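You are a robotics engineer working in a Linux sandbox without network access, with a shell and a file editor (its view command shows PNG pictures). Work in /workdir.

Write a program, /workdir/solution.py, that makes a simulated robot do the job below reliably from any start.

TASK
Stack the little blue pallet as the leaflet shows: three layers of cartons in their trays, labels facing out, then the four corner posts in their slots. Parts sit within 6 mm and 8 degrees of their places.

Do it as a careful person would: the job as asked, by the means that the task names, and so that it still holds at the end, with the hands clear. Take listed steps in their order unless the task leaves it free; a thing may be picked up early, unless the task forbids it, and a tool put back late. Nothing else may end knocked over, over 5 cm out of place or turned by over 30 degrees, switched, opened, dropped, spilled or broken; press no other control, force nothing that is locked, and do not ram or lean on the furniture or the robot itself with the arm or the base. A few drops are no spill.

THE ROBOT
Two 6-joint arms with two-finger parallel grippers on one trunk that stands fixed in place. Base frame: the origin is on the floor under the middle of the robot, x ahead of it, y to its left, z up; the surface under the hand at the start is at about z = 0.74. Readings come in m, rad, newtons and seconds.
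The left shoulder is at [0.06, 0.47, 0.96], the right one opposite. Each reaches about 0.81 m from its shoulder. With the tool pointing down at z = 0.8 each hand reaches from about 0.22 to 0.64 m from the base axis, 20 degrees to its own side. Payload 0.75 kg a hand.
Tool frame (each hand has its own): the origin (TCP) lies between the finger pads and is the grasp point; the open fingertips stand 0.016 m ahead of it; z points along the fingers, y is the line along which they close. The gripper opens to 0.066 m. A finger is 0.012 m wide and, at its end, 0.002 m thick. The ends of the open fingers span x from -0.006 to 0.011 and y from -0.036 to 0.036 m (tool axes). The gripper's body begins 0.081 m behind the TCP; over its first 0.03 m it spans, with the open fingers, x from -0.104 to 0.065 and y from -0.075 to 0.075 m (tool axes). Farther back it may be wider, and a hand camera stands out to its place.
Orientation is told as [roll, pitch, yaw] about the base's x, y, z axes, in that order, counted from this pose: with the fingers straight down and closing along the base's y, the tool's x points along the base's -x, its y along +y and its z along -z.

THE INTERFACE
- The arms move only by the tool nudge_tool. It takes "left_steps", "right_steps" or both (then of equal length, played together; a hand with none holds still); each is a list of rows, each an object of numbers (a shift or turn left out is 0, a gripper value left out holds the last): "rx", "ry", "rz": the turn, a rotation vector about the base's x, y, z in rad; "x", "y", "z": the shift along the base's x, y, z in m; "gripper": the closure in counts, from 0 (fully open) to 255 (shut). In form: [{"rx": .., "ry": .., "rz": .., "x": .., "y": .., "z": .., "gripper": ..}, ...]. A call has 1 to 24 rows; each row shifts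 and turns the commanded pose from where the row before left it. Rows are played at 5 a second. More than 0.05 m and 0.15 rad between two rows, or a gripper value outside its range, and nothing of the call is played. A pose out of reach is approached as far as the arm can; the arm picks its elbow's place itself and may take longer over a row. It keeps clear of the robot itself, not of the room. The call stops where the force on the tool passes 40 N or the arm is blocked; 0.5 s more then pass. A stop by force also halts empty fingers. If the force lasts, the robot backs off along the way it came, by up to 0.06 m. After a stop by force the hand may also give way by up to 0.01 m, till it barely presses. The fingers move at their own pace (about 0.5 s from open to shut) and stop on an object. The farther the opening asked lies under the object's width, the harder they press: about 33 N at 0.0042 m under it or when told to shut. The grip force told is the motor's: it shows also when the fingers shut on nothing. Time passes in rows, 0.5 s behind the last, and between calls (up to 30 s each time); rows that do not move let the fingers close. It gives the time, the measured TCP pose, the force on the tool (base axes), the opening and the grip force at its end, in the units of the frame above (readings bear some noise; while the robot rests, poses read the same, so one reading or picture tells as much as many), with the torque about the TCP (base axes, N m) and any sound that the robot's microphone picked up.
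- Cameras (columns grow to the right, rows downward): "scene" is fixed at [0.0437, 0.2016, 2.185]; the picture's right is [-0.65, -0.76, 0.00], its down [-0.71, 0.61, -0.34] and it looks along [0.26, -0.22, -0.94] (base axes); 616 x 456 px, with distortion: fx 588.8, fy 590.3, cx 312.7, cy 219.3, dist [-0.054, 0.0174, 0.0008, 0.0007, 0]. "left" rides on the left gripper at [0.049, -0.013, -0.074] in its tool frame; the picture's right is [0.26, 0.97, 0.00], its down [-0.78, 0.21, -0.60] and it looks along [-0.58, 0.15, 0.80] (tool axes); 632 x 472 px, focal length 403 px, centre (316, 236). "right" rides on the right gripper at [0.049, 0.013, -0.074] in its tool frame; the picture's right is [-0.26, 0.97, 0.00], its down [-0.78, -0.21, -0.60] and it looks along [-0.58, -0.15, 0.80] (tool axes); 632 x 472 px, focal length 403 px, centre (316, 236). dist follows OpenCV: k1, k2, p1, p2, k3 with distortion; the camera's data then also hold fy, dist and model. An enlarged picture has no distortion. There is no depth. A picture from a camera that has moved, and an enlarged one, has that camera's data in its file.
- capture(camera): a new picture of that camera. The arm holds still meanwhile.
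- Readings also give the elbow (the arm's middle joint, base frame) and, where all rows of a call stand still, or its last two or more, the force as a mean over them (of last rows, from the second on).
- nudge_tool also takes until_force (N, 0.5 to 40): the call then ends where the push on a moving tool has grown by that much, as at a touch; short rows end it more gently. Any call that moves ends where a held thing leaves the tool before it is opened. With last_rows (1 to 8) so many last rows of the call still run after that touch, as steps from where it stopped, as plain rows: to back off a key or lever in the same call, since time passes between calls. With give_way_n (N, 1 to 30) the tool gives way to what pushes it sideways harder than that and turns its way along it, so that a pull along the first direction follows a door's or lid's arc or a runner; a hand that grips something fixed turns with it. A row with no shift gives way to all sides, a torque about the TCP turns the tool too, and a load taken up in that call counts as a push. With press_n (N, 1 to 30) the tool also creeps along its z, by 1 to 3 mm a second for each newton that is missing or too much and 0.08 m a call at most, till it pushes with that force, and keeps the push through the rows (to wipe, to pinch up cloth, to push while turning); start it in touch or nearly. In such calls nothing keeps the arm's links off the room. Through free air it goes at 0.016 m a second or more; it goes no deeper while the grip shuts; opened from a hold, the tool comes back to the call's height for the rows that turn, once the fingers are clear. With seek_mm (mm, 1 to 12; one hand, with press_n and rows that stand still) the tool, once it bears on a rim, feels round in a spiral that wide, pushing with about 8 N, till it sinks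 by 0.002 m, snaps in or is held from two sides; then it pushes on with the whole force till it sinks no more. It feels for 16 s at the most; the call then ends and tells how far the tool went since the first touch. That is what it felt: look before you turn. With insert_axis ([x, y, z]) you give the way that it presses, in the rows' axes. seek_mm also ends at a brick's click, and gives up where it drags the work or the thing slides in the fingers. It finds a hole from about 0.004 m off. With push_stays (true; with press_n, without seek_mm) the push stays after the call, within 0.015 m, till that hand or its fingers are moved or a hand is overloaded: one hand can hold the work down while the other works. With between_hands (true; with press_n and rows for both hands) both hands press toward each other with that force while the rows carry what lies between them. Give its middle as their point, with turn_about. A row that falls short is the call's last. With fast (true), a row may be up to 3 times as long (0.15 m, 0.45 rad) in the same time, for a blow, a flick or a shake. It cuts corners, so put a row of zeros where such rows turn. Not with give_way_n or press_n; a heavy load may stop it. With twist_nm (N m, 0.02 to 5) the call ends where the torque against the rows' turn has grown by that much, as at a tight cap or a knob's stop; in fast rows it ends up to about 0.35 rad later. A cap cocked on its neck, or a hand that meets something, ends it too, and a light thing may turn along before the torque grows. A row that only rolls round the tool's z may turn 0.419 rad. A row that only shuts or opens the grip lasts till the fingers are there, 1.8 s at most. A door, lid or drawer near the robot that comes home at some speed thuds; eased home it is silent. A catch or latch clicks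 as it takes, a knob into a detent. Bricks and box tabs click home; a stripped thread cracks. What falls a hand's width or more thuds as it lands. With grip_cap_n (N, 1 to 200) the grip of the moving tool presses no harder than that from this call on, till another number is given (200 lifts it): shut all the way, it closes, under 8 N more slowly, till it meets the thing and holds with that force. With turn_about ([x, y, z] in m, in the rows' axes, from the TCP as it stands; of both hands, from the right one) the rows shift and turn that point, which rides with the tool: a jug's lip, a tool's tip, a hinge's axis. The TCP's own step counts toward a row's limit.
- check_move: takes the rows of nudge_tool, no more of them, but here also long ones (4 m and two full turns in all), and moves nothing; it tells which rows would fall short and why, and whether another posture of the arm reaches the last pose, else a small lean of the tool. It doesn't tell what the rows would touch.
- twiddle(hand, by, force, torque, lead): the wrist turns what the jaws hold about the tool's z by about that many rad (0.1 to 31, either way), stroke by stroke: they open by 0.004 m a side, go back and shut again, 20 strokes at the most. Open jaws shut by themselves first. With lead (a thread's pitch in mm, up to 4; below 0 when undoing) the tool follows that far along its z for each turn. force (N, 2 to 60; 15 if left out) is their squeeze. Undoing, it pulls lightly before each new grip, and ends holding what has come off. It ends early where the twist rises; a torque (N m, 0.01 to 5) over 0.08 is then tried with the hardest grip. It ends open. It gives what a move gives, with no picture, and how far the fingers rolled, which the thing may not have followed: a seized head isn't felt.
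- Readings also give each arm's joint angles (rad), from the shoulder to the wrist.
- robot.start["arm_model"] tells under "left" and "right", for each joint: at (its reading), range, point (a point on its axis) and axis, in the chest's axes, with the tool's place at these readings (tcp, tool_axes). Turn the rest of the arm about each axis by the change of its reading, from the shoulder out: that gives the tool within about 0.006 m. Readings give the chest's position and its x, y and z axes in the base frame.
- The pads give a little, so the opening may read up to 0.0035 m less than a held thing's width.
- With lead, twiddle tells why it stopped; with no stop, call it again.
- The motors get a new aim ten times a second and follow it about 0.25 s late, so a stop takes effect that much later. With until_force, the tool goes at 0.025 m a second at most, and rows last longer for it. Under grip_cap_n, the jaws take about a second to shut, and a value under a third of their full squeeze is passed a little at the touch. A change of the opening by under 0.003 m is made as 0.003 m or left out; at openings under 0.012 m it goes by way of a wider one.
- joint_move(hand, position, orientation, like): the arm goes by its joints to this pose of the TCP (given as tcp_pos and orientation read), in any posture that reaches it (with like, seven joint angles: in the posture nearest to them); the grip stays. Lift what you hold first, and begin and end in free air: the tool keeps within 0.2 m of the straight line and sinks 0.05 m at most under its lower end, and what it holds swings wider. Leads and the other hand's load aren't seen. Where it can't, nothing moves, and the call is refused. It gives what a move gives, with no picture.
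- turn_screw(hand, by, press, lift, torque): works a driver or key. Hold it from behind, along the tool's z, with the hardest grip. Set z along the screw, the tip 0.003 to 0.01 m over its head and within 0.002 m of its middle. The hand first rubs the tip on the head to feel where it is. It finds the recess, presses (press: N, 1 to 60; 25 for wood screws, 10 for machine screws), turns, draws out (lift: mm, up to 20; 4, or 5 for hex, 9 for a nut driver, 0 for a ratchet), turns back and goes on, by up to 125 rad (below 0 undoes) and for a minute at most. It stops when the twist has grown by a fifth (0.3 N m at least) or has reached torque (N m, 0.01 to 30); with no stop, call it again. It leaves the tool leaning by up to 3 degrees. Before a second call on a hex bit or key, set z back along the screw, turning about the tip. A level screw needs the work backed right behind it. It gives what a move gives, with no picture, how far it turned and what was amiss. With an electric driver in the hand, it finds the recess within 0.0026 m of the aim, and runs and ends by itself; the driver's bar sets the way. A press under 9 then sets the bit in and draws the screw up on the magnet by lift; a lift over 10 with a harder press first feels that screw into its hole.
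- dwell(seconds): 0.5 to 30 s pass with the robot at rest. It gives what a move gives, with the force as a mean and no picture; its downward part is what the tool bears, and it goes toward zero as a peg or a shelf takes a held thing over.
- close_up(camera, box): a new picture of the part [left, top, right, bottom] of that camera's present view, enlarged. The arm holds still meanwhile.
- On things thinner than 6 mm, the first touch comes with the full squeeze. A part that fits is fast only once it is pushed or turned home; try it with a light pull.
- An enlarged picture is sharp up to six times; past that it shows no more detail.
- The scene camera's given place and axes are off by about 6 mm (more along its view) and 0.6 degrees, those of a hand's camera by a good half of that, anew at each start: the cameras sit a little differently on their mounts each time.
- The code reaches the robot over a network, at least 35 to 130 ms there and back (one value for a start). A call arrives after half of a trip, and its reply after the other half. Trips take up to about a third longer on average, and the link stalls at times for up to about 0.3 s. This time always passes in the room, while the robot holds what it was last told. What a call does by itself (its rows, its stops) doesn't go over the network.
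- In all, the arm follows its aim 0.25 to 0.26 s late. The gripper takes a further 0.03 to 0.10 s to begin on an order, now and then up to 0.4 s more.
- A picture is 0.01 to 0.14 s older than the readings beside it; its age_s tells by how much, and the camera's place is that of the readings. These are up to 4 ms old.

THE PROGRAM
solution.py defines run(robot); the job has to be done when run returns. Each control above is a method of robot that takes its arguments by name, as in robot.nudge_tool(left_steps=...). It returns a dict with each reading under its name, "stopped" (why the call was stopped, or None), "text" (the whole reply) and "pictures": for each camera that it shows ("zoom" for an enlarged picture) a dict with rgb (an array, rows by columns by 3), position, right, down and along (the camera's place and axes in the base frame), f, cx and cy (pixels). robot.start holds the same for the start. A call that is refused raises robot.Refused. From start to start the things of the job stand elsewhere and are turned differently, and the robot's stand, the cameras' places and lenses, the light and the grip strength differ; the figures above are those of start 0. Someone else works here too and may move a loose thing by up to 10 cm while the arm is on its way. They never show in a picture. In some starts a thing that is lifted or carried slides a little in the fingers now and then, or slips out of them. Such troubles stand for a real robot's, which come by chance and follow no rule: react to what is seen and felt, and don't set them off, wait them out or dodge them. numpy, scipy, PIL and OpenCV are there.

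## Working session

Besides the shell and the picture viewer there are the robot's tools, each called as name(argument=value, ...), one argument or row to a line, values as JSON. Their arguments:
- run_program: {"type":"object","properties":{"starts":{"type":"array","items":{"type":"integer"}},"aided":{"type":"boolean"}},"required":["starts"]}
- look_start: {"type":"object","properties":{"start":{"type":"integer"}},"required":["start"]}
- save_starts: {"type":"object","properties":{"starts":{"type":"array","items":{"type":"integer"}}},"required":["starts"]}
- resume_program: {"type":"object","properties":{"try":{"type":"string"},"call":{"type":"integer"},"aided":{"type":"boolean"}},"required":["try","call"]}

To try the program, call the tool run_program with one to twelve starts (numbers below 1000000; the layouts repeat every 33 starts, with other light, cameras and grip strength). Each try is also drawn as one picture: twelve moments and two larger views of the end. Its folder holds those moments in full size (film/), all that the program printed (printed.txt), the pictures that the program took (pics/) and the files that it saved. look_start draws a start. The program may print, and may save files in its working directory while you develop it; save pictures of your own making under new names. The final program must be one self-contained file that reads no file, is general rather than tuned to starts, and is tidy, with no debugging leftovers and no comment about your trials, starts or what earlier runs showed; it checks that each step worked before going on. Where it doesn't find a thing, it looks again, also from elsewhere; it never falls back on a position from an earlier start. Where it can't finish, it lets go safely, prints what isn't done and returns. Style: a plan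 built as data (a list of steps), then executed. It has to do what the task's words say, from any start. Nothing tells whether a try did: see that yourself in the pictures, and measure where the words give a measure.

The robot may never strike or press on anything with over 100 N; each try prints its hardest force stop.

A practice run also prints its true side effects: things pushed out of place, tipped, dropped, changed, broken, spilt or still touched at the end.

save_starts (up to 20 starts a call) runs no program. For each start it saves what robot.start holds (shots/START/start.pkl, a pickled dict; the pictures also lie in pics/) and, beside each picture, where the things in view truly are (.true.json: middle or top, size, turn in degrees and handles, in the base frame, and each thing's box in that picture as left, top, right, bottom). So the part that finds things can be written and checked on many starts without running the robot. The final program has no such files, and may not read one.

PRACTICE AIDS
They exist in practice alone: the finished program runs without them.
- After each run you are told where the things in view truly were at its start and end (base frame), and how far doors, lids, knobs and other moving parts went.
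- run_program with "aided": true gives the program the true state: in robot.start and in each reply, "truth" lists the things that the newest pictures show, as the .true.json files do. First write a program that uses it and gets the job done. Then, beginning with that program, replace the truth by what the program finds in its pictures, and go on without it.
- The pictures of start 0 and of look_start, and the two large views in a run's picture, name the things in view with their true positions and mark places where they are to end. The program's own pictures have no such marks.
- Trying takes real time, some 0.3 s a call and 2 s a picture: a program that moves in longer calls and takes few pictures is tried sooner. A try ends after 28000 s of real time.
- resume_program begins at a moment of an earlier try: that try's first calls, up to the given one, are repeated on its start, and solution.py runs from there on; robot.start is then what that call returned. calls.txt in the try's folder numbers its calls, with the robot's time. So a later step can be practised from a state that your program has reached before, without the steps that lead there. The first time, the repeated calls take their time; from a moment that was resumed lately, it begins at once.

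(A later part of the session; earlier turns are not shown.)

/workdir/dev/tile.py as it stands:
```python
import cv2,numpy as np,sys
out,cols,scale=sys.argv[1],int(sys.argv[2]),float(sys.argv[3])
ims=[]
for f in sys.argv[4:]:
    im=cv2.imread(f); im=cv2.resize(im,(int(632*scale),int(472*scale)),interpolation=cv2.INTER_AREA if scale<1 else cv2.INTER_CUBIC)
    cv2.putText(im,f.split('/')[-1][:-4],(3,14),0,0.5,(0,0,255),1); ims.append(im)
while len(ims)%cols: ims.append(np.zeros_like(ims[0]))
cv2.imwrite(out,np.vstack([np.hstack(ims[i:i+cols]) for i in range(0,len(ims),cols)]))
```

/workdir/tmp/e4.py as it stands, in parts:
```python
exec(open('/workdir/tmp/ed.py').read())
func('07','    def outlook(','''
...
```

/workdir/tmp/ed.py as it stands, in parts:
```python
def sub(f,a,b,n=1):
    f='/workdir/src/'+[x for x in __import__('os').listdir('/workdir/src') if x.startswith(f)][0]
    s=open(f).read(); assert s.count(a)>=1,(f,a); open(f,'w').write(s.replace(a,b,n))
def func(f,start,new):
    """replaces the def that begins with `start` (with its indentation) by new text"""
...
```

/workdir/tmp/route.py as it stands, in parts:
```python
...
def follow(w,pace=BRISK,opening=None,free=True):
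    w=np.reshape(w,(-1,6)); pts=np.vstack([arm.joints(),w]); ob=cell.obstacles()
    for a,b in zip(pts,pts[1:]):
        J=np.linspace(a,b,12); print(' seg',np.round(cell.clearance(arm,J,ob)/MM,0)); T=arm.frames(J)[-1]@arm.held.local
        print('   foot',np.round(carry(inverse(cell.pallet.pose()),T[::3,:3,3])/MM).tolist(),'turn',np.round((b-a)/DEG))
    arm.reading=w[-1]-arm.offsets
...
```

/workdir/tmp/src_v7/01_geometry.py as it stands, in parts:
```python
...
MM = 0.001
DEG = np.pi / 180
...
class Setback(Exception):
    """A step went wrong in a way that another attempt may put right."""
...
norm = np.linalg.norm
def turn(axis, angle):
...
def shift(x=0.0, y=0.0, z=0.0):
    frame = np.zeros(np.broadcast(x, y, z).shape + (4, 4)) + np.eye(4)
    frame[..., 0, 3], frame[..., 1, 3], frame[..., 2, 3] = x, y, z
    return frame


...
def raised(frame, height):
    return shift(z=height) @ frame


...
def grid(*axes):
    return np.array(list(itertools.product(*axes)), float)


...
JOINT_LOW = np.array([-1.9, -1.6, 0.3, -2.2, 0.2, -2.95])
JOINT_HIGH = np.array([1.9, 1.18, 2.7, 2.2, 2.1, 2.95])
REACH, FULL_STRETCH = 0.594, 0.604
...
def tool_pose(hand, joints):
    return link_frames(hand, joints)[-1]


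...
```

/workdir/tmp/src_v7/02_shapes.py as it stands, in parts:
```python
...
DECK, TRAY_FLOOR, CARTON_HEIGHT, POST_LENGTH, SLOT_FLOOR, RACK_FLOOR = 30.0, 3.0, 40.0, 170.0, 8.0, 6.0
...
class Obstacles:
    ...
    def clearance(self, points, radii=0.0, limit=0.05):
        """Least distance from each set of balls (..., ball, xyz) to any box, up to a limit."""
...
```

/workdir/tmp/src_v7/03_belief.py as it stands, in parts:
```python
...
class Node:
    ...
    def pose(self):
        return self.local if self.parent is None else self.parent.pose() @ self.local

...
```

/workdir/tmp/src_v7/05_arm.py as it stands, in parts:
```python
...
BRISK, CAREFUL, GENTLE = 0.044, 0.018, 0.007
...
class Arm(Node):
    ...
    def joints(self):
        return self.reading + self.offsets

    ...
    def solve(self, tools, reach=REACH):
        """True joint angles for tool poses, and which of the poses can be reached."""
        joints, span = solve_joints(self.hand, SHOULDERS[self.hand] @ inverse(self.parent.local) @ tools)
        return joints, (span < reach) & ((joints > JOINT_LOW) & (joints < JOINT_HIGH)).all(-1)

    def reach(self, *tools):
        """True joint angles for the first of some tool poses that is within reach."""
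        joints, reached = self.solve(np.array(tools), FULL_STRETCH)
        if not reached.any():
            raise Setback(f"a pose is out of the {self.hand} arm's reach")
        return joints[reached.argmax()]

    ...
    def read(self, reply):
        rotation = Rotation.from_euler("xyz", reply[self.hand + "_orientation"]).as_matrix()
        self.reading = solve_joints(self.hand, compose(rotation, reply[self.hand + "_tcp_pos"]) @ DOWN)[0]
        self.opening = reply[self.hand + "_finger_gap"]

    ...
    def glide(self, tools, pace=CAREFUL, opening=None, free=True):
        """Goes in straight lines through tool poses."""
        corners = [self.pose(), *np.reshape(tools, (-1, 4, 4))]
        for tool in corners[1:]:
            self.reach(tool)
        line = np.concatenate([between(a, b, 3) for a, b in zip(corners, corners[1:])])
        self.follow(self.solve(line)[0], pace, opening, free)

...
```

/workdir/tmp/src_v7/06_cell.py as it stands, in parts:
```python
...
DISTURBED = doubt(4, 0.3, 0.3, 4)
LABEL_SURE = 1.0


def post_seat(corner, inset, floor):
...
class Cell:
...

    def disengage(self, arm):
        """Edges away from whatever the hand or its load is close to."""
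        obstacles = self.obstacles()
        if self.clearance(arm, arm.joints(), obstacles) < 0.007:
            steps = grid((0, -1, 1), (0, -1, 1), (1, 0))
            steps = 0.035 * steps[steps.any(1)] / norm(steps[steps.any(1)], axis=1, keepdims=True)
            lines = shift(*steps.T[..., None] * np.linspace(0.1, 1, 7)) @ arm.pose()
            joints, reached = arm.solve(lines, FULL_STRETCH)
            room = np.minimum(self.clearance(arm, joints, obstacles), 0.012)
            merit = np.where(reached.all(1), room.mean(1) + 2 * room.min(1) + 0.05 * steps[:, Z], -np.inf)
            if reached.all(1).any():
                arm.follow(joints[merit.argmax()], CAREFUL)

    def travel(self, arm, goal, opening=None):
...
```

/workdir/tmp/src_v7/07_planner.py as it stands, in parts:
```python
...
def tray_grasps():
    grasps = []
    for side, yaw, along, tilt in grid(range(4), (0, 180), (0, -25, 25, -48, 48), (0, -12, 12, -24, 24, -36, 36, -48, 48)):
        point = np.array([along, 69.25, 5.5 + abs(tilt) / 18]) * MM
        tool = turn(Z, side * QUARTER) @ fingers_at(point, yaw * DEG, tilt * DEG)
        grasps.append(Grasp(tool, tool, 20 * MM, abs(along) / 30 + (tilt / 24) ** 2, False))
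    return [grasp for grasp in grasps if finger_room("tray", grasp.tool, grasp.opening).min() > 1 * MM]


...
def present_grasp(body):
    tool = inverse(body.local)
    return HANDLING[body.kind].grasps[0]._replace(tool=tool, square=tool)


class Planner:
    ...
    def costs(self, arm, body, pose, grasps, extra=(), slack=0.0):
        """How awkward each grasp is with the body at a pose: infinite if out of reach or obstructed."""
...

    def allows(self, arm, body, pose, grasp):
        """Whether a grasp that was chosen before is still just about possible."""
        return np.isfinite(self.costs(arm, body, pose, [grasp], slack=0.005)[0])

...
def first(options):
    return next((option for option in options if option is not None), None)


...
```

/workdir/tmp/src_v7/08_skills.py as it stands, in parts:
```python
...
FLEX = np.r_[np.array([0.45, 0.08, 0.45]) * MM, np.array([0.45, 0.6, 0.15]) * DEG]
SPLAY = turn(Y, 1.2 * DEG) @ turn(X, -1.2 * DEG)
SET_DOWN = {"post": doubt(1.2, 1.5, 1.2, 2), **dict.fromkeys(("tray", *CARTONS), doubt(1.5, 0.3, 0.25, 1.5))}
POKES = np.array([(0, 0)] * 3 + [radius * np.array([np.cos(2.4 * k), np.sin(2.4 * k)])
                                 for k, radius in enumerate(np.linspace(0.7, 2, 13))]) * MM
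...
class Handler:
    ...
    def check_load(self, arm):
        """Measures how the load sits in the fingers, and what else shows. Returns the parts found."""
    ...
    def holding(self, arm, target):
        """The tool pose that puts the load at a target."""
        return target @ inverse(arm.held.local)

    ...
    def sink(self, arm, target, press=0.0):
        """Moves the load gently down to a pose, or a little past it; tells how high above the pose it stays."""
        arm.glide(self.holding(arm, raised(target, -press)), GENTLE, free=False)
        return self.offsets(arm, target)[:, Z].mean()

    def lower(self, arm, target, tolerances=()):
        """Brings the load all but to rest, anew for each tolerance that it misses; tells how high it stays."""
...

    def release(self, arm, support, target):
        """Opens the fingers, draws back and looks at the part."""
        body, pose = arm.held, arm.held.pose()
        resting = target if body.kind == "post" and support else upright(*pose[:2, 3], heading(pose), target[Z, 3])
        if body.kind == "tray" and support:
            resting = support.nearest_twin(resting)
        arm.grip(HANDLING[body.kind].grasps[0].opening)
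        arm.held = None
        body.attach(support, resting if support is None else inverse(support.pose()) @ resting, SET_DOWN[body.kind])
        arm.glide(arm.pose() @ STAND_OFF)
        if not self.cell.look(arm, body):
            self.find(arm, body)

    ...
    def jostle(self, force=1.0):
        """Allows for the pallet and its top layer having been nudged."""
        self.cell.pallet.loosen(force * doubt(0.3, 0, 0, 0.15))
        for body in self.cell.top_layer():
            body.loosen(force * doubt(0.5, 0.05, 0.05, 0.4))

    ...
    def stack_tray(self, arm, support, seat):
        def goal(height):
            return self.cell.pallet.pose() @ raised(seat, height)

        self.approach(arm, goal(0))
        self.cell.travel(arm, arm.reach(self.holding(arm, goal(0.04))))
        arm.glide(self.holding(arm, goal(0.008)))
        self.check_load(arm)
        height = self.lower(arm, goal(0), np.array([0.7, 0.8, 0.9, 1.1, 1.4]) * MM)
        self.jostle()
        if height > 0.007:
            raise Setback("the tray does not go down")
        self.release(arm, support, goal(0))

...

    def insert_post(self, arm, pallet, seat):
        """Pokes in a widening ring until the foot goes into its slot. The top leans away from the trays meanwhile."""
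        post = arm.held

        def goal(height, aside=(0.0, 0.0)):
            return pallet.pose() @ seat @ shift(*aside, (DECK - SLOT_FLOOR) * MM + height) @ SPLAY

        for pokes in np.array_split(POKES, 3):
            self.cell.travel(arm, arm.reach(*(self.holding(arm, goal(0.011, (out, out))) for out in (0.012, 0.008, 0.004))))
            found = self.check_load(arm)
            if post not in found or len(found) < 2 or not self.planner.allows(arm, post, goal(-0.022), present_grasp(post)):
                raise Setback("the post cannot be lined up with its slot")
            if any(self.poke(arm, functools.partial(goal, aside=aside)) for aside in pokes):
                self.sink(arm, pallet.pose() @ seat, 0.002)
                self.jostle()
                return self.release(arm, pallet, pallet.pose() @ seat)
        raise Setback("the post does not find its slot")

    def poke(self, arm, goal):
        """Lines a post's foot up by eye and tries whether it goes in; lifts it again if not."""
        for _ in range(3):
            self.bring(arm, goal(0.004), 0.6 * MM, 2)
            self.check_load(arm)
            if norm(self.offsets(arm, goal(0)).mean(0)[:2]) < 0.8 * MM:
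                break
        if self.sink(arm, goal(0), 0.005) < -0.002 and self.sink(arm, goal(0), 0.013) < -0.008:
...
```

```bash
cd /workdir && cat dev/full.py dev/hook.py dev/common.py dev/lib.py dev/build.py tmp/ed.py; cat dev/sim.py
```

```text
_run=run
def _wrap(cls,fn,before=None,after=None):
    f=getattr(cls,fn)
    def g(s,*a,**k):
        if before: before(s,*a,**k)
        r=f(s,*a,**k)
        if after: after(s,r,*a,**k)
        return r
    setattr(cls,fn,g)
def _gd(g): return 'tilt %.0f %s'%(lean(g.tool@DOWN)/DEG,'ROUGH' if g.rough else '')
_wrap(Handler,'pick',lambda s,arm,b,g:log('PICK',arm.hand,name(b),np.round(b.centre()[:2],2),_gd(g)),lambda s,r,arm,b,g:log('  gap %.1f'%(arm.opening/MM)))
_wrap(Handler,'set_down',lambda s,arm,t:log('SETDOWN',np.round(t[:2,3],2)))
_wrap(Handler,'sink',None,lambda s,r,arm,t,*a:log('    sink %.1f'%(r/MM),(s.offsets(arm,t).mean(0)@t[:3,:2])/MM))
_wrap(Cell,'survey_stack',None,lambda s,r,arm:log('  stack',*['%s%s'%(name(b),np.round([b.seat()[0,3]/MM,b.seat()[1,3]/MM,wrap(heading(b.seat()),QUARTER)/DEG],1)) for b in s.top_layer()]))
_wrap(Cell,'lose',lambda s,b:log('LOSE',name(b)))
_wrap(Handler,'release',lambda s,arm,p,t:_STATE.update(b=arm.held),lambda s,r,arm,p,t:log('  released',name(_STATE['b']),mmdeg(inverse(p.pose()@_STATE.get('pl',np.eye(4)) if 0 else t)@_STATE['b'].pose())))
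_wrap(Handler,'drag',lambda s,st:log('DRAG',st.arm.hand,name(st.body),st.body.centre()[:2]*1000,(st.tools[-1]-st.tools[0])[:2,3]*1000,'tilt %.0f'%(lean(st.tools[0]@DOWN)/DEG)),lambda s,r,st:log('DRAGGED',st.body.centre()[:2]*1000))
_wrap(Cell,'search',lambda s:log('SEARCH',[name(b) for b in s.missing()]),lambda s,r:log('SEARCHED',[name(b) for b in s.missing()]))
_wrap(Cell,'adopt',None,lambda s,r,v,b,g:log('ADOPT',name(b),r,g[:2,3]) if _STATE['pics']>8 else 0)
_co=carry_out
def _keep(job):
    with open('keep.pkl','ab') as f: _pk.dump((_STATE['calls'],_zl.compress(_pk.dumps(dict(s=snapshot(job.cell),step=_STATE['step'])),1)),f)
def carry_out(job,step):
    _STATE['job']=job; _STATE['step']=step.name; _keep(job); log('STEP',step.name); _co(job,step)
def _summary():
    job=_STATE['job']; out=[]
    for sl in job.slots:
        b=job.occupant(sl)
        out.append('-' if b is None else '%s%.1f'%(b.kind[0],misfit(b,sl)[0]/MM))
    print('worst',max([o[1:] for o in out]),'placed',sum(o!='-' for o in out),'| setbacks',_STATE.get('sb',0)); log('SUMMARY',*out)
def body(robot):
    try: _run(robot)
    finally: _summary()
def run(robot): devrun(robot,body,2900)

# ======== development hook (never in the final program)
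import threading as _th, os as _os, sys as _sys, faulthandler as _fh, pickle as _pk, time as _time, types as _types, zlib as _zl, traceback as _tb
np.set_printoptions(precision=2,suppress=True,linewidth=220)
def _dog(seconds):
    def bite():
        log('WATCHDOG'); 
        try: _fh.dump_traceback(file=_LOG)
        except Exception: pass
        print('WATCHDOG',flush=True); _os._exit(3)
    t=_th.Timer(seconds,bite); t.daemon=True; t.start()
_LOG=None; _STATE=dict(clock=0,calls=0,pics=0,truth=None,cell=None,view=None,draw=None)
def log(*a):
    if _LOG: print('%6.1f c%d'%(_STATE['clock'],_STATE['calls']),*a,file=_LOG,flush=True)
    else: print(*a)
def name(b): return f"{b.kind}{_STATE['cell'].bodies.index(b)}"
def mmdeg(T): return twist_of(T)/doubt(1,1,1,1)
class _Robot:
    def __init__(s,r): s._r=r; s.start=r.start; s.Refused=r.Refused
    def __getattr__(s,k):
        f=getattr(s._r,k)
        def call(**kw):
            r=f(**kw); _STATE['calls']+=1; _STATE['clock']=r.get('clock',_STATE['clock'])
            if r.get('truth'): _STATE['truth']=r['truth']
            if r.get('stopped'): log('STOPPED',r['stopped'],r['text'][:500])
            elif 'sound' in r.get('text','') or 'thud' in r.get('text',''): log('SOUND',r['text'][-300:])
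            for p in r.get('pictures',{}).values(): _STATE['pic']=p
            _STATE['reply']=r
            return r
        return call
def snapshot(cell):
    idx={id(n):i for i,n in enumerate(cell.belief.nodes)}; out=[]
    for n in cell.belief.nodes:
        d={k:v for k,v in n.__dict__.items() if k not in('belief','robot','mount','camera','parent','held')}
        d['parent']=idx.get(id(n.parent)); 
        if isinstance(n,Arm): d['held']=idx.get(id(n.held))
        out.append(d)
    return dict(nodes=out,P=cell.belief.covariance.astype(np.float64),mat=cell.mat_tint,clock=_STATE['clock'],calls=_STATE['calls'])
def restore(cell,s):
    N=cell.belief.nodes
    for n,d in zip(N,s['nodes']):
        n.__dict__.update(d); n.parent=None if d['parent'] is None else N[d['parent']]
        if 'held' in d: n.held=None if d['held'] is None else N[d['held']]
    cell.belief.covariance=s['P'].copy(); cell.mat_tint=s['mat']
def _flush():
    v=_STATE['view']
    if v is not None and v._n:
        cv2.imwrite('v%03d.jpg'%v._n,v._im,[1,80]); _STATE['view']=None
def _install(files=True):
    ci=Cell.__init__
    def init(s,robot): ci(s,robot); _STATE['cell']=s
    Cell.__init__=init
    vc=View.classify
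    def classify(v,mat):
        vc(v,mat)
        if files: _flush()
        _STATE['pics']+=1; v._n=_STATE['pics']; _STATE['view']=v
        im=v.rgb[:,:,::-1].copy(); im[v.hidden>0]=(im[v.hidden>0]*.7+[60,0,0]).astype(np.uint8); v._im=cv2.resize(im,None,fx=1.5,fy=1.5,interpolation=cv2.INTER_CUBIC)
        c=_STATE['cell']; cam=c.belief.nodes.index(v.camera)
        log('VIEW',v._n,'cam',{3:'left',7:'right'}.get(cam,'scene'))
        if files:
            p={k:x for k,x in _STATE['pic'].items() if k!='rgb'}; p['png']=cv2.imencode('.png',v.rgb)[1]
            with open('snaps.pkl','ab') as f: _pk.dump((v._n,_zl.compress(_pk.dumps(dict(s=snapshot(c),cam=cam,pic=p,hidden=v.hidden,mat=mat,truth=_STATE['truth'])),1)),f)
    View.classify=classify
    cm=Cell.match
    def match(s,view,body,guess=None,max_reach=60):
        m=cm(s,view,body,guess,max_reach)
        if m is not None and hasattr(view,'_im'):
            ok=m.share>.55 and m.length>.04 and (m.support>.2 or body.in_hand()); S=view.edge_samples(body.shape,m.pose,s.scene([body]))
            if S is not None:
                for p in view.project(carry(m.pose,S.points))[0]: cv2.circle(view._im,tuple(np.round((p*1.5+.25)*8).astype(int).tolist()),9,(0,255,0) if ok else (0,0,255),-1,shift=3)
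            log('   ',name(body).ljust(9),'ok' if ok else 'NO','sh %.2f su %.2f L %3d chi %4.1f'%(m.share,m.support,m.length/MM,m.surprise),mmdeg(inverse(body.pose())@m.pose))
        elif max_reach==60: log('   ',name(body),'no match')
        return m
    Cell.match=match
    si=Setback.__init__
    def sinit(s,*a): si(s,*a); log('SETBACK',*a); _STATE['sb']=_STATE.get('sb',0)+1
    Setback.__init__=sinit
def report(cell):
    tr=_STATE['truth'] or []
    for b in cell.bodies:
        s=''
        if tr and not b.lost and b.kind not in('post','rack','leaflet'):
            t=min(tr,key=lambda t:norm(b.centre()-t['centre'])); s=f"err {(b.centre()-t['centre'])/MM} yaw {wrap(heading(b.pose())/DEG-t['yaw'],360/b.shape.symmetry):.1f}"
            if b.kind in CARTONS: s+=' label %.1f %s'%(b.label,'ok' if b.label*np.cos(heading(b.pose())-t['yaw']*DEG)<0 else 'WRONG' if b.label else '?')
        log(name(b).ljust(9),'LOST' if b.lost else '',b.centre()*1000,'%.1f'%(heading(b.pose())/DEG),s)
    for a in cell.arms.values():
        P=cell.belief.covariance
        log(a.hand,'off',a.offsets/DEG,'base',mmdeg(inverse(SHOULDERS[a.hand])@a.parent.local),'mount',mmdeg(inverse(camera_mount(a.hand))@a.mount.local),'lag',a.extra_lag.ravel()/DEG)
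def devrun(robot,body,seconds):
    global _LOG
    _LOG=open('log.txt','w'); _dog(seconds); _install(); _STATE['truth']=robot.start.get('truth'); t=_time.time()
    try: body(_Robot(robot))
    except Exception: log(_tb.format_exc()); print(_tb.format_exc()[-600:])
    _flush()
    if _STATE['cell']: report(_STATE['cell'])
    print('real %.0f s, cpu %.0f s, %d pictures'%(_time.time()-t,_time.process_time(),_STATE['pics']))
def truth_of(b):
    tr=_STATE['truth']; t=min(tr,key=lambda t:norm(b.centre()-t['centre'])); return t['centre'],t['yaw'],t['tilt']
def keep(cell):
    with open('keep.pkl','ab') as f: _pk.dump((_STATE['calls'],snapshot(cell)),f)
    log('KEEP')
def stock(robot):
    cell=Cell(robot); cell.survey_from_above()
    for arm in cell.arms.values(): cell.calibrate(arm)
    cell.sweep()
    return cell
def prepare(robot):
    cell=stock(robot)
    P=Planner(cell); H=Handler(cell,P); P.choose_way(); log('way',P.way[3][:2,3],P.way[-1][:2,3])
    for _ in range(6):
        B=P.blockers(P.way)
        if not B: break
        m=cheapest([P.stop_over(b) for b in B[:3]]); log('MOVE',m.arm.hand,name(m.body),m.cost,m.target[:2,3])
        H.pick(m.arm,m.body,m.grasp); H.set_down(m.arm,m.target)
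    for goal in (P.way[3],P.way[-1]):
        for _ in range(3):
            if apart(cell.pallet.pose(),goal)<.012: break
            H.drag_pallet(goal); log('dragged',cell.pallet.centre(),heading(cell.pallet.pose())/DEG)
    P.way=[]
    return cell,P,H
def zoom(arm,point,fn,half=60):
    v=_STATE['view']; p=v.project(point[None])[0][0]; p=np.clip(p,[half,half*.75],[632-half,472-half*.75])
    im=arm.robot.close_up(camera=arm.hand,box=[int(p[0]-half),int(p[1]-half*.75),int(p[0]+half),int(p[1]+half*.75)])['pictures']['zoom']['rgb']; cv2.imwrite(fn,im[:,:,::-1])
import glob,pickle,json,os,zlib,sys,time
os.environ['OMP_NUM_THREADS']='1'
for _f in sorted(glob.glob('/workdir/src/*.py')): exec(compile(open(_f).read(),_f,'exec'))
exec(open('/workdir/dev/hook.py').read())
class Stub:
    class Refused(Exception): pass
    def __init__(s,start): s.start=pickle.load(open(f'/workdir/shots/{start%33}/start.pkl','rb'))
def layout(s):
    th={}
    for c in ['scene','left','right']:
        for t in json.load(open(f'/workdir/shots/{s}/pics/000_{c}.true.json'))['things']: th[(t['name'],tuple(t['centre']))]=t
    return list(th.values())
def snaps(run):
    out={}
    with open(glob.glob(f'/workdir/runs/{run}/snaps.pkl')[0],'rb') as f:
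        for _ in range(5000):
            try: n,z=pickle.load(f); out[n]=z
            except Exception: break
    return out
def load_view(cell,z,state=True):
    d=pickle.loads(zlib.decompress(z))
    if state: restore(cell,d['s'])
    p=d['pic']; p['rgb']=cv2.imdecode(p['png'],1); v=View(p,cell.belief.nodes[d['cam']]); v.hidden=d['hidden']; _STATE['truth']=d['truth']; v.classify(d['mat']); return v,d
def undistorted(p):
    K=np.array([[p['f'],0,p['cx']-.5],[0,p['fy'],p['cy']-.5],[0,0,1]]); K2=K.copy(); K2[1,1]=p['f']
    return dict(p,rgb=cv2.undistort(p['rgb'],K,np.array(p['dist'],float),None,K2))
def keeps(run):
    out=[]
    with open(f'/workdir/runs/{run}/keep.pkl','rb') as f:
        for _ in range(500):
            try: c,z=pickle.load(f); out.append((c,pickle.loads(zlib.decompress(z))))
            except Exception: break
    return out
def state(z): return pickle.loads(zlib.decompress(z))
import sys,glob
src=''.join(open(f).read() for f in sorted(glob.glob('/workdir/src/*.py')))
if sys.argv[1]!='final':
    src+=open('/workdir/dev/hook.py').read()+open('/workdir/dev/common.py').read()+open('/workdir/dev/'+sys.argv[1]+'.py').read()
compile(src,'solution.py','exec'); open('/workdir/solution.py','w').write(src); print(len(src.splitlines()),'lines')
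def sub(f,a,b,n=1):
    f='/workdir/src/'+[x for x in __import__('os').listdir('/workdir/src') if x.startswith(f)][0]
    s=open(f).read(); assert s.count(a)>=1,(f,a); open(f,'w').write(s.replace(a,b,n))
def func(f,start,new):
    """replaces the def that begins with `start` (with its indentation) by new text"""
    import re
    f='/workdir/src/'+[x for x in __import__('os').listdir('/workdir/src') if x.startswith(f)][0]
    L=open(f).read().split('\n'); i=[k for k,l in enumerate(L) if l.startswith(start)]; assert len(i)==1,(f,start,i); i=i[0]
    ind=len(start)-len(start.lstrip()); j=i+1
    while j<len(L) and (not L[j].strip() or len(L[j])-len(L[j].lstrip())>ind): j+=1
    while not L[j-1].strip(): j-=1
    L[i:j]=new.strip('\n').split('\n') if new else []
    if not new: del L[i]
    open(f,'w').write('\n'.join(L))
# offline: run the real job logic on true layouts with ideal handling, without the robot
exec(open('/workdir/dev/lib.py').read())
racks=pickle.load(open('/workdir/tmp/racks.pkl','rb'))
def true_cell(s,cell=None,noise=0,rng=None):
    cell=cell or Cell(Stub(s)); _STATE['cell']=cell
    L={}
    for t in layout(s): L[(t['name'],round(t['centre'][0],2),round(t['centre'][1],2))]=t
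    v=View(undistorted(cell.scene_picture),cell.overhead); v.classify(v.mat_tint())
    C=[t for t in L.values() if 'carton' in t['name']]; ys=[]
    G=v.detect('pallet')+v.detect('tray')+v.detect('brown')+v.detect('yellow'); pairs=[]
    for g in G:
        t=min(L.values(),key=lambda t:norm(t['centre'][:2]-g[:2,3])); pairs.append(g[:2,3]-t['centre'][:2])
    off=np.median(pairs,0)
    for t in C:
        P=carry(upright(*(t['centre'][:2]+off),t['yaw']*DEG),grid((-30,-15,0,15,30),(-15,-9,9,15),(40,))*MM); px=v.project(P)[0]
        y,b=v.lookup(v.colours['yellow'],px).sum(),v.lookup(v.colours['brown'],px).sum(); ys.append((y-b)/(y+b+2)-t['centre'][1])
    yel=set(np.argsort(ys)[-4:])
    for t in L.values():
        kind='pallet' if 'pallet' in t['name'] else 'tray' if 'tray' in t['name'] else 'yellow' if C.index(t) in yel else 'brown'
        b=[b for b in cell.missing() if b.kind==kind]
        if not b: print('extra',t); continue
        b=b[0]; b.lost=False; b.local=upright(*t['centre'][:2],t['yaw']*DEG); b.label=-3
    for b,k in((cell.rack,'rack'),(cell.leaflet,'leaflet')):
        b.local=flattened(racks[s%33][k]); b.lost=False
    if cell.leaflet.local[0,3]<.5: cell.leaflet.local=upright(.71,0.03,0)
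    return cell
def tag(arm,b,g): return f"{arm.hand[0]}{name(b)[0]}{name(b)[-2:].lstrip('wnyt')}{'R' if g.rough else ''}"
OUT=[]
class Ideal(Handler):
    def pick(s,arm,b,g):
        s.tag=tag(arm,b,g); arm.reading=arm.reach(b.pose()@g.tool@STAND_OFF); b.attach(arm,inverse(g.square),np.zeros(6)); arm.held=b
    def put(s,arm,parent,pose,mark):
        b=arm.held; arm.held=None; b.attach(parent,pose if parent is None else inverse(parent.pose())@pose,np.zeros(6)); OUT.append(mark+s.tag); arm.reading=PARKED
    def set_down(s,arm,spot): s.put(arm,None,spot,'~')
    def stack_tray(s,arm,sup,seat): s.put(arm,sup,s.cell.pallet.pose()@seat,'')
    stack_carton=insert_post=stack_tray
    def drag(s,st):
        d=(st.tools[-1]-st.tools[0])[:3,3]; d*=1-.006/norm(d); st.body.local=shift(*d)@st.body.local
        OUT.append(f"DRAG-{st.arm.hand[0]}-{name(st.body)}({norm(d)*1000:.0f}mm,side{abs(d@st.body.local[:3,1])/norm(d):.1f},tilt{lean(st.tools[0]@DOWN)/DEG:.0f})" if st.body.kind!='pallet' else '>')
def simulate(s,prepare=None):
    t0=time.time(); OUT.clear(); plan=make_plan(); job=Job(Stub(s),[p.slot for p in plan if p.slot]); cell=true_cell(s,job.cell)
    job.handler=Ideal(cell,job.planner); job.account_for_all=lambda:0; cell.survey_stack=lambda a:0
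    for a in cell.arms.values(): a.reading=PARKED
    if prepare: prepare(cell)
    try:
        for p in plan[1:-1]: p.action(job,*[p.slot]*(p.slot is not None))
    except (Setback,GiveUp) as e: OUT.append(f'STUCK {p.name}: {e}')
    g=cell.pallet.pose(); print(s,'lost%d'%len(cell.missing()),'r%.3f'%apart(g,SHOULDERS['right']),*[o for o in OUT if o[0] in '~>DSl' or 'R' in o],'n',len(OUT),'t%.0f'%(time.time()-t0),flush=True)
    return job
if __name__=='__main__':
    for s in eval(sys.argv[1]): simulate(s)
```

```bash
cd /workdir && grep -n "stopped\|SETBACK\|Setback" runs/026_start1862/log.txt | head -20; cat tmp/tr.py; cat tmp/ov.py; cat dev/show.sh
```

```text
1057: 602.2 c340 STOPPED stopped in row 6 (right hand): the force on the tool passed its limit at 48 N (the readings are from after the stop); the commanded pose is now the measured one clock: 602.2
1072: 602.2 c340 SETBACK the right arm was stopped: stopped in row 6 (right hand): the force on the tool passed its limit at 48 N (the readings are from after the stop); the commanded pose is now the measured one
exec(open('/workdir/dev/lib.py').read())
run=sys.argv[1]; S=snaps(run); cell=Cell(Stub(int(run.split('start')[1]))); _STATE['cell']=cell
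for n in eval(sys.argv[2]):
    d=state(S[n]); restore(cell,d['s']); tr=d['truth']; out=[]
    pal=[t for t in tr if 'pallet' in t['name']]
    for b in [cell.bodies[i] for i in eval(sys.argv[3])]:
        t=min(tr,key=lambda t:norm(b.centre()-t['centre']))
        if norm(b.centre()-t['centre'])>.02: out.append(name(b)+' -'); continue
        out.append('%s%s true %s y%.1f t%.1f err %s'%(name(b),'H'*b.in_hand(),np.round(np.array(t['centre'])/MM,1),t['yaw'],t['tilt'],np.round((b.centre()-t['centre'])/MM,1)))
    print(n,' | '.join(out))
exec(open('/workdir/dev/lib.py').read())
run=sys.argv[1]; S=snaps(run); cell=Cell(Stub(int(run.split('start')[1]))); _STATE['cell']=cell
ims=[]; bi=int(sys.argv[2]); K=6
for n in eval(sys.argv[3]):
    v,d=load_view(cell,S[n]); b=cell.bodies[bi]
    if b.in_hand():
        b.loosen(SLIDE*.15,pinch(b)); cell.measure(v,b,max_reach=130)
    cell.review(v)
    p=v.project(carry(b.pose(),np.array([[-.008,-.008,0]])))[0][0]; x,y=np.clip(p,[42,32],[590,440]).astype(int)
    im=cv2.resize(v.rgb[y-32:y+32,x-42:x+42,::-1],None,fx=K,fy=K,interpolation=cv2.INTER_CUBIC)
    for body,col in ((b,(0,255,0)),(cell.pallet,(0,0,255))):
        E=body.shape.edges; P=(E[:,:1]+np.linspace(0,1,90)[None,:,None]*(E[:,1:]-E[:,:1])).reshape(-1,3); P=carry(body.pose(),P); P=P[v.in_sight(P,cell.scene())]
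        for q in v.project(P)[0]: 
            q=(q-[x-42,y-32]+.5)*K-.5; cv2.circle(im,tuple(np.round(q).astype(int).tolist()),0,col,-1)
    cv2.putText(im,str(n),(5,20),0,.6,(0,0,255)); ims.append(im)
cv2.imwrite('/workdir/tmp/a.png',np.vstack([np.hstack(ims[k:k+3]) for k in range(0,len(ims),3)]))
#!/bin/bash
# show.sh run start [from to]: the main events of a log
awk -v a=${3:-0} -v b=${4:-99999} '$1>=a && $1<=b' /workdir/runs/$1_start$2/log.txt | grep -v -E '^ *[0-9.]+ c[0-9]+     |VIEW|  gap|^ *[0-9.]+ c[0-9]+ (pallet0|leaflet1|rack2|tray[0-9]|yellow[0-9]|brown[0-9]+|post[0-9]+|left|right) ' | cut -c1-${W:-120}
```

```bash
cd /workdir && sed -n 1020,1100p runs/026_start1862/log.txt | cut -c1-260; python tmp/tr.py 026_start1862 "range(98,106)" "(7,)"
```

```text
 586.3 c333   released yellow6 [ 1.61 -0.68  0.07 -0.08  0.06  0.02]
 589.9 c335 VIEW 99 cam right
 589.9 c335     pallet0   ok sh 0.75 su 0.53 L 519 chi  1.8 [ 0.36  0.54  0.09 -0.04 -0.02  0.17]
 589.9 c335     yellow9   ok sh 0.95 su 0.85 L 579 chi  0.6 [ 0.09  0.15 -0.02 -0.07  0.02 -0.14]
 589.9 c335     yellow6   ok sh 0.96 su 0.84 L 459 chi  2.2 [-0.14  0.47  0.12  0.29 -0.18 -0.07]
 589.9 c335     tray5     ok sh 0.94 su 0.80 L 1089 chi  1.0 [-0.02 -0.26 -0.11  0.05 -0.05 -0.04]
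 589.9 c335     brown11   ok sh 0.81 su 0.41 L 144 chi  5.0 [ 1.22  0.82 -0.05  0.05 -0.02 -0.19]
 589.9 c335     brown10   NO sh 0.69 su 0.09 L 104 chi  5.2 [ 0.14  1.78 -0.04  0.02 -0.    0.16]
 589.9 c335     brown16   ok sh 0.86 su 0.62 L  56 chi  0.2 [ 0.18  0.15  0.03  0.   -0.01 -0.09]
 589.9 c335     tray3     ok sh 0.90 su 0.68 L 700 chi  1.0 [ 0.21 -0.11 -0.06  0.04 -0.08 -0.06]
 589.9 c335     brown10   NO sh 0.69 su 0.09 L 104 chi  6.0 [ 0.13  1.87 -0.04  0.02 -0.    0.17]
 589.9 c335     leaflet1  ok sh 1.00 su 1.00 L 477 chi  0.9 [ 0.16 -0.04  0.35  0.06 -0.02 -0.03]
 589.9 c335     tray4     ok sh 0.94 su 0.75 L 557 chi  0.2 [-0.15 -0.01 -0.11  0.03  0.01  0.02]
 589.9 c335   stack tray5[ 0.6 -1.1  0.1] yellow9[-23.6  42.1  -0.1] yellow6[-42.  -22.8   0.1]
 589.9 c335 STEP carton 3 of layer 2
 589.9 c336 VIEW 100 cam scene
 589.9 c336     pallet0   NO sh 0.29 su 0.16 L 467 chi  0.1 [ 0.03 -0.1   0.02  0.02  0.   -0.01]
 589.9 c336     yellow9   ok sh 0.85 su 0.75 L 277 chi  0.3 [-0.08  0.14  0.03 -0.03 -0.   -0.03]
 589.9 c336     yellow6   ok sh 0.97 su 0.90 L 536 chi  0.4 [-0.12 -0.04  0.04  0.09 -0.05  0.03]
 589.9 c336     tray5     ok sh 0.91 su 0.83 L 730 chi  0.2 [-0.13  0.02 -0.   -0.02  0.    0.03]
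 589.9 c336     post19    ok sh 0.93 su 0.90 L 508 chi  0.1 [-0.03 -0.02 -0.01 -0.03 -0.02 -0.1 ]
 589.9 c336     post20    ok sh 0.57 su 0.45 L 656 chi  0.0 [ 0.02 -0.02 -0.01 -0.02  0.02 -0.03]
 589.9 c336     tray3     ok sh 0.72 su 0.63 L 219 chi  0.0 [ 0.01 -0.01 -0.   -0.01 -0.   -0.  ]
 589.9 c336     post18    ok sh 1.00 su 1.00 L 524 chi  0.0 [ 0.01 -0.    0.02 -0.    0.02 -0.03]
 589.9 c336     post21    ok sh 0.80 su 0.53 L 558 chi  0.0 [-0.03  0.01  0.01 -0.03 -0.   -0.01]
 589.9 c336     brown12   ok sh 1.00 su 1.00 L 589 chi  0.0 [ 0.02 -0.02 -0.02  0.01  0.01 -0.01]
 589.9 c336     yellow7   ok sh 0.97 su 0.87 L 629 chi  0.0 [ 0.02 -0.01 -0.02 -0.01  0.    0.  ]
 589.9 c336     rack2     ok sh 1.00 su 1.00 L 433 chi  0.0 [-0.02 -0.01  0.01 -0.   -0.01  0.  ]
 589.9 c336     brown13   ok sh 0.92 su 0.81 L 629 chi  0.0 [ 0.03  0.01 -0.01 -0.    0.01 -0.  ]
 589.9 c336     leaflet1  ok sh 0.92 su 0.85 L 1311 chi  0.0 [-0.04 -0.01  0.01  0.   -0.01  0.  ]
 589.9 c336     brown14   ok sh 0.92 su 0.82 L 629 chi  0.0 [ 0.01  0.01 -0.   -0.01  0.01  0.  ]
 589.9 c336     yellow8   ok sh 0.97 su 0.92 L 591 chi  0.0 [-0.02 -0.   -0.01 -0.01 -0.01 -0.  ]
 589.9 c336     brown17   ok sh 1.00 su 1.00 L 629 chi  0.0 [ 0.02  0.    0.   -0.02  0.01 -0.  ]
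 589.9 c336     tray4     ok sh 0.82 su 0.65 L 1289 chi  0.1 [ 0.04 -0.05 -0.04 -0.02 -0.01  0.01]
 589.9 c336 PICK right yellow7 [ 0.48 -0.53] tilt 0 
 599.8 c339 VIEW 101 cam right
 599.8 c339     yellow7   ok sh 1.00 su 1.00 L 349 chi  0.4 [-0.11 -0.08  0.23 -0.01  0.02 -0.03]
 602.2 c340 STOPPED stopped in row 6 (right hand): the force on the tool passed its limit at 48 N (the readings are from after the stop); the commanded pose is now the measured one clock: 602.2
left_tcp_pos: [0.2715, 0.6422, 1.0777]
left_orientation: [0.005, -0.003, 0.634]
left_force: [0.8, 0.7, -0.2]
left_wrist_torque: [0.0, 0.01, 0.0]
left_finger_gap: 0.0198
left_grip_force: 0.1
left_joint angles: [-0.681, -0.288, 0.0, 1.815, -0.005, 1.609, -0.047]
left_elbow: [0.0381, 0.4521, 1.265]
right_tcp_pos: [0.4923, -0.5376, 0.7981]
right_orientation: [0.053, -0.049, -1.499]
right_force: [-0.9, 1.2, 6.0]
right_wrist_torque: [0.04, 0.15, 0.02]
right_finger_gap: 0.0572
right_grip_f
 602.2 c340 SETBACK the right arm was stopped: stopped in row 6 (right hand): the force on the tool passed its limit at 48 N (the readings are from after the stop); the commanded pose is now the measured one
 610.6 c345 VIEW 102 cam right
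 610.6 c345     pallet0   ok sh 0.65 su 0.61 L 500 chi  1.4 [-0.38  0.26 -0.28  0.02  0.01 -0.12]
 610.6 c345     yellow9   ok sh 0.92 su 0.82 L 633 chi  0.9 [-0.01 -0.25  0.01 -0.06 -0.1  -0.05]
 610.6 c345     yellow6   ok sh 0.89 su 0.50 L 538 chi  0.8 [ 0.09 -0.23 -0.05 -0.02 -0.06  0.04]
 610.6 c345     tray5     ok sh 0.91 su 0.82 L 1070 chi  0.7 [ 0.16 -0.07 -0.15  0.02 -0.01  0.07]
 610.6 c345     brown11   NO sh 0.70 su 0.06 L  60 chi  2.2 [ 0.57  0.01 -0.02  0.   -0.01 -0.  ]
 610.6 c345     brown10   NO sh 0.68 su 0.09 L  86 chi  8.5 [-0.02  2.26 -0.05  0.03 -0.   -0.1 ]
 610.6 c345     tray3     ok sh 0.95 su 0.89 L 628 chi  0.5 [ 0.11 -0.02 -0.09 -0.06 -0.    0.05]
 610.6 c345     brown11   NO sh 0.70 su 0.06 L  60 chi  2.3 [ 0.57  0.01 -0.02  0.   -0.01 -0.01]
 610.6 c345     brown10   NO sh 0.71 su 0.09 L 104 chi  9.0 [-0.02  2.3  -0.05  0.04  0.    0.07]
 610.6 c345     leaflet1  ok sh 1.00 su 1.00 L 750 chi  0.8 [ 0.04 -0.38 -0.07 -0.02  0.01 -0.01]
 610.6 c345   stack tray5[ 0.7 -1.1  0.1] yellow9[-23.6  42.2  -0.1] yellow6[-41.8 -22.8   0.1]
 610.6 c346 VIEW 103 cam scene
 610.6 c346     pallet0   ok sh 0.55 su 0.34 L 405 chi  0.1 [ 0.02 -0.07  0.01  0.02 -0.   -0.01]
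 610.6 c346     yellow9   ok sh 0.83 su 0.64 L 237 chi  0.1 [-0.03  0.07  0.02 -0.01  0.   -0.03]
 610.6 c346     tray5     ok sh 0.81 su 0.57 L 747 chi  0.2 [-0.07  0.07 -0.02 -0.02 -0.   -0.01]
 610.6 c346     post19    ok sh 0.93 su 0.90 L 508 chi  0.1 [-0.03 -0.02 -0.01 -0.03 -0.01 -0.09]
 610.6 c346     post20    NO sh 0.55 su 0.44 L 614 chi  0.0 [ 0.02  0.   -0.01 -0.01  0.03 -0.03]
 610.6 c346     tray3     ok sh 0.76 su 0.66 L 282 chi  0.1 [ 0.    0.05 -0.01 -0.02 -0.   -0.02]
 610.6 c346     post18    ok sh 1.00 su 1.00 L 524 chi  0.0 [ 0.01 -0.    0.02 -0.    0.02 -0.02]
 610.6 c346     post21    ok sh 0.80 su 0.53 L 558 chi  0.2 [-0.03  0.03  0.03 -0.05 -0.   -0.01]
 610.6 c346     brown12   ok sh 1.00 su 1.00 L 589 chi  0.0 [ 0.03 -0.02 -0.02  0.    0.01 -0.  ]
 610.6 c346     yellow7   NO sh 0.00 su 0.06 L 629 chi  0.0 [ 0.  0.  0.  0. -0. -0.]
 610.6 c346 LOSE yellow7
 610.6 c346     rack2     ok sh 1.00 su 1.00 L 433 chi  0.0 [-0.01 -0.01  0.02  0.   -0.01 -0.  ]
 610.6 c346     brown13   ok sh 0.92 su 0.81 L 629 chi  0.0 [ 0.03  0.   -0.01 -0.    0.01 -0.01]
 610.6 c346     leaflet1  ok sh 0.94 su 0.90 L 1311 chi  0.0 [-0.04 -0.01  0.01  0.   -0.01  0.  ]
 610.6 c346     brown14   ok sh 0.92 su 0.82 L 629 chi  0.0 [ 0.01  0.01 -0.   -0.01  0.01  0.  ]
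98 yellow7 true [ 485. -531.  760.] y90.0 t0.0 err [-4.9 -0.7 -0.2]
99 yellow7 true [ 485. -531.  760.] y90.0 t0.0 err [-4.9 -0.7 -0.1]
100 yellow7 true [ 485. -531.  760.] y90.0 t0.0 err [-4.9 -0.7 -0.1]
101 yellow7 true [ 485. -531.  760.] y90.0 t0.0 err [-4.9 -0.7 -0.1]
102 yellow7 -
103 yellow7 -
104 yellow7 true [ 448. -495.  760.] y91.0 t0.0 err [-4.9 -1.1 -0. ]
105 yellow7 true [ 448. -495.  760.] y91.0 t0.0 err [-4.8 -1.1 -0. ]
```

```bash
cd /workdir && python dev/tile.py tmp/a.png 2 0.7 runs/026_start1862/v100.jpg runs/026_start1862/v101.jpg runs/026_start1862/v102.jpg runs/026_start1862/v103.jpg
```

```text
(no output)
```

View /workdir/tmp/a.png

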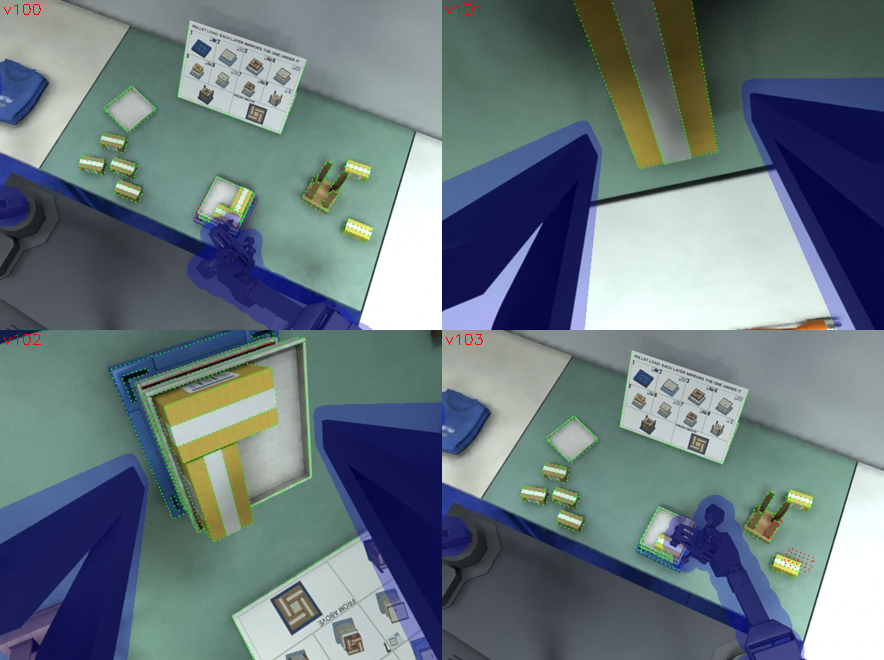

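```bash
cd /workdir && cat > tmp/e40.py <<'EOF'
exec(open('/workdir/tmp/ed.py').read())
# 1 splay
sub('08','SPLAY = turn(Y, 1.2 * DEG) @ turn(X, -1.2 * DEG)\n','SPLAYS = [turn(Y, angle * DEG) @ turn(X, -angle * DEG) for angle in (1.2, 0.8, 0.4, 0)]\n')
func('08','    def insert_post(','''
    def insert_post(self, arm, pallet, seat):
        """Pokes in a widening ring until the foot goes into its slot. The top leans away from the trays meanwhile."""
        post = arm.held

        def goal(height, aside=(0.0, 0.0), splay=SPLAYS[-1]):
            return pallet.pose() @ seat @ shift(*aside, (DECK - SLOT_FLOOR) * MM + height) @ splay

        def widest_splay(slack):
            return first(splay for splay in SPLAYS
                         if self.planner.allows(arm, post, goal(-0.022, splay=splay), present_grasp(post), slack))

        for pokes in np.array_split(POKES, 3):
            ready = [goal(0.011, (out, out), splay) for out in (0.012, 0.008, 0.004, 0.002) for splay in SPLAYS[::3]]
            self.cell.travel(arm, arm.reach(*(self.holding(arm, pose) for pose in ready)))
            found = self.check_load(arm)
            splay = first(map(widest_splay, (0.002, 0.006)))
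            if post not in found or len(found) < 2 or splay is None:
                raise Setback("the post cannot be lined up with its slot")
            if any(self.poke(arm, functools.partial(goal, aside=aside, splay=splay)) for aside in pokes):
                self.sink(arm, pallet.pose() @ seat, 0.002)
                self.jostle()
                return self.release(arm, pallet, pallet.pose() @ seat)
        raise Setback("the post does not find its slot")
''')
func('07','    def allows(','''
    def allows(self, arm, body, pose, grasp, slack=0.005):
        """Whether a grasp that was chosen before is still just about possible."""
        return np.isfinite(self.costs(arm, body, pose, [grasp], slack=slack)[0])
''')
# 2 disengage
func('06','    def disengage(','''
    def disengage(self, arm, closeness=0.007):
        """Edges away from whatever the hand or its load is close to, in a straight line or by a swing of the joints."""
        obstacles, parts = self.obstacles(), np.linspace(0.1, 1, 7)
        if self.clearance(arm, arm.joints(), obstacles) > closeness + 0.006 * (arm.held is not None):
            return
        steps = grid((0, -1, 1), (0, -1, 1), (1, 0))
        steps = 0.035 * steps[steps.any(1)] / norm(steps[steps.any(1)], axis=1, keepdims=True)
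        lines, reached = arm.solve(shift(*steps.T[..., None] * parts) @ arm.pose(), FULL_STRETCH)
        swings = arm.joints() + grid(*[(0, -1, 1)] * 5, (0,))[:, None] * parts[:, None] * SWING
        swings = swings[((swings > JOINT_LOW) & (swings < JOINT_HIGH))[:, -1].all(1) & ~reached.all()]
        ways = np.concatenate([lines[reached.all(1)], swings])
        if len(ways):
            room = np.minimum(self.clearance(arm, ways, obstacles), 0.016)
            merit = room.mean(1) + 2 * room.min(1) + 0.05 * tool_pose(arm.hand, ways[:, -1])[:, Z, 3]
            arm.follow(ways[merit.argmax()], CAREFUL)
''')
sub('06','LABEL_SURE = 1.0\n','LABEL_SURE = 1.0\nSWING = np.array([3, 3, 3, 5, 5, 0]) * DEG\n')
# 3 trays
sub('07','point = np.array([along, 69.25, 5.5 + abs(tilt) / 18]) * MM','point = np.array([along, 69.25, 6.5 + 5 * np.sin(abs(tilt) * DEG)]) * MM')
sub('08','''    def release(self, arm, support, target):''','''    def land(self, arm, target, tolerances=()):
        """Lowers the load; if it touches down early, does so again to that height, so that the arm is not strained."""
        height = self.lower(arm, target, tolerances)
        if 1.5 * MM < height < EARLY_TOUCH:
            arm.glide(raised(arm.pose(), 0.004), GENTLE)
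            self.lower(arm, raised(target, height), tolerances)
        if height > EARLY_TOUCH:
            raise Setback(f"something is under the {arm.held.kind}")

    def release(self, arm, support, target):''')
sub('08','POKES = ','EARLY_TOUCH = 8 * MM\nPOKES = ')
sub('08','''        height = self.lower(arm, goal(0), np.array([0.7, 0.8, 0.9, 1.1, 1.4]) * MM)
        self.jostle()
        if height > 0.007:
            raise Setback("the tray does not go down")
''','''        try:
            self.land(arm, goal(0), np.array([0.7, 0.8, 0.9, 1.1, 1.4]) * MM)
        finally:
            self.jostle()
''')
EOF
python tmp/e40.py; cat tmp/route.py; grep -n "" runs/026_start2042/log.txt | awk -F: '$1>2950' | grep -n -i -E "PICK|SETDOWN|sink|VIEW 26[0-9]|post2|post1|SETBACK|LOSE" | sed -n 1,10p >/dev/null; awk '/VIEW 262/,/VIEW 269/' runs/026_start2042/log.txt | grep -v -E "yellow|brown|tray|leaflet" | cut -c1-170
```

```text
exec(open('/workdir/dev/lib.py').read())
import re
run=sys.argv[1]; S=snaps(run); cell=Cell(Stub(int(run.split('start')[1]))); _STATE['cell']=cell
v,d=load_view(cell,S[int(sys.argv[2])]); arm=cell.arms['right']; P=Planner(cell); H=Handler(cell,P)
def follow(w,pace=BRISK,opening=None,free=True):
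    w=np.reshape(w,(-1,6)); pts=np.vstack([arm.joints(),w]); ob=cell.obstacles()
    for a,b in zip(pts,pts[1:]):
        J=np.linspace(a,b,12); print(' seg',np.round(cell.clearance(arm,J,ob)/MM,0)); T=arm.frames(J)[-1]@arm.held.local
        print('   foot',np.round(carry(inverse(cell.pallet.pose()),T[::3,:3,3])/MM).tolist(),'turn',np.round((b-a)/DEG))
    arm.reading=w[-1]-arm.offsets
arm.follow=follow
print('disengage'); cell.disengage(arm)
m=P.stop_over(arm.held,holder=arm); print(m.target[:2,3],heading(m.target)/DEG)
cell.travel(arm,arm.reach(H.holding(arm,raised(m.target,HANDLING['post'].hover))))
1595.2 c969 VIEW 262 cam scene
1595.2 c969     pallet0   ok sh 0.68 su 0.59 L 489 chi  0.2 [-0.13 -0.    0.01  0.   -0.02  0.01]
1595.2 c969     post21    ok sh 0.91 su 0.80 L 388 chi  0.4 [ 0.03 -0.04  0.01  0.07  0.05  0.  ]
1595.2 c969     rack2     ok sh 1.00 su 1.00 L 555 chi  0.1 [-0.07 -0.02  0.    0.   -0.01 -0.01]
1595.2 c969 PICK right post21 [ 0.64 -0.37] tilt 12 ROUGH
1601.1 c971 VIEW 263 cam right
1601.1 c971     post21    ok sh 0.92 su 0.72 L 268 chi  3.7 [ 0.07 -0.47 -0.4   0.17 -0.06 -0.04]
1601.1 c971     rack2     NO sh 1.00 su 1.00 L  30 chi  1.9 [ 0.26 -0.4   0.1   0.01 -0.03 -0.08]
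1609.4 c977   gap 1.8
1609.4 c977 SETDOWN [ 0.61 -0.53]
1613.0 c979 VIEW 264 cam right
1613.0 c979     post21    ok sh 0.98 su 0.90 L 205 chi  1.8 [-2.26 -2.65 -0.23 -0.68  0.77  0.5 ]
1616.2 c981     sink 1.9 [ 0.43 -0.44]
1617.8 c982     sink 2.1 [-3.64  1.68]
1619.4 c983     sink 1.9 [-3.47  1.71]
1620.9 c984     sink 1.9 [-2.54  1.43]
1623.8 c987 VIEW 265 cam right
1623.8 c987     post21    NO sh 0.41 su 0.13 L 255 chi  1.7 [-1.08 -0.11 -0.21  0.19  1.25 -0.27]
1623.8 c987     post21    NO sh 0.29 su 0.11 L 259 chi  2.0 [-3.35  1.18  0.12 -0.34 -1.38 -0.34]
1626.2 c989 VIEW 266 cam right
1626.2 c989     post21    NO sh 0.00 su 0.00 L 504 chi  0.0 [ 0.  0.  0.  0.  0. -0.]
1626.2 c989     post21    NO sh 0.07 su 0.00 L 495 chi  5.0 [ 1.46  8.61  0.58 -0.38  0.2  -3.13]
1628.9 c991 VIEW 267 cam right
1628.9 c991     post21    NO sh 0.00 su 0.00 L 469 chi  0.0 [0. 0. 0. 0. 0. 0.]
1628.9 c991     post21    NO sh 0.00 su 0.00 L 469 chi  0.0 [ 0.  0.  0. -0. -0. -0.]
1628.9 c991     rack2     NO sh 0.41 su 0.05 L 300 chi  1.5 [-0.17  0.7   0.36 -0.    0.03  0.  ]
1631.9 c993 VIEW 268 cam right
1631.9 c993     post21    NO sh 0.19 su 0.06 L 466 chi  8.1 [-2.77 -0.1   0.05  0.13 -2.61 -0.16]
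1631.9 c993     post21    NO sh 0.35 su 0.08 L 473 chi 12.2 [-3.06  9.92  1.23 -1.47 -2.52 -1.79]
1631.9 c993 LOSE post21
1631.9 c993 SETBACK the post is not where it should be
1636.7 c995 VIEW 269 cam right
```

```bash
cd /workdir && python dev/tile.py tmp/a.png 3 0.55 runs/026_start2042/v26{3,4,5,6,7,8}.jpg; ls runs/026_start2042/pics | wc -l; grep -E "^ *98[0-9]" runs/026_start2042/calls.txt | cut -c1-260
```

```text
642
980 1614.7 s nudge_tool
981 1616.2 s nudge_tool
982 1617.8 s nudge_tool
983 1619.4 s nudge_tool
984 1620.9 s nudge_tool
985 1621.9 s nudge_tool
986 1623.8 s nudge_tool
987 1623.9 s capture
988 1626.2 s nudge_tool
989 1626.3 s capture
```

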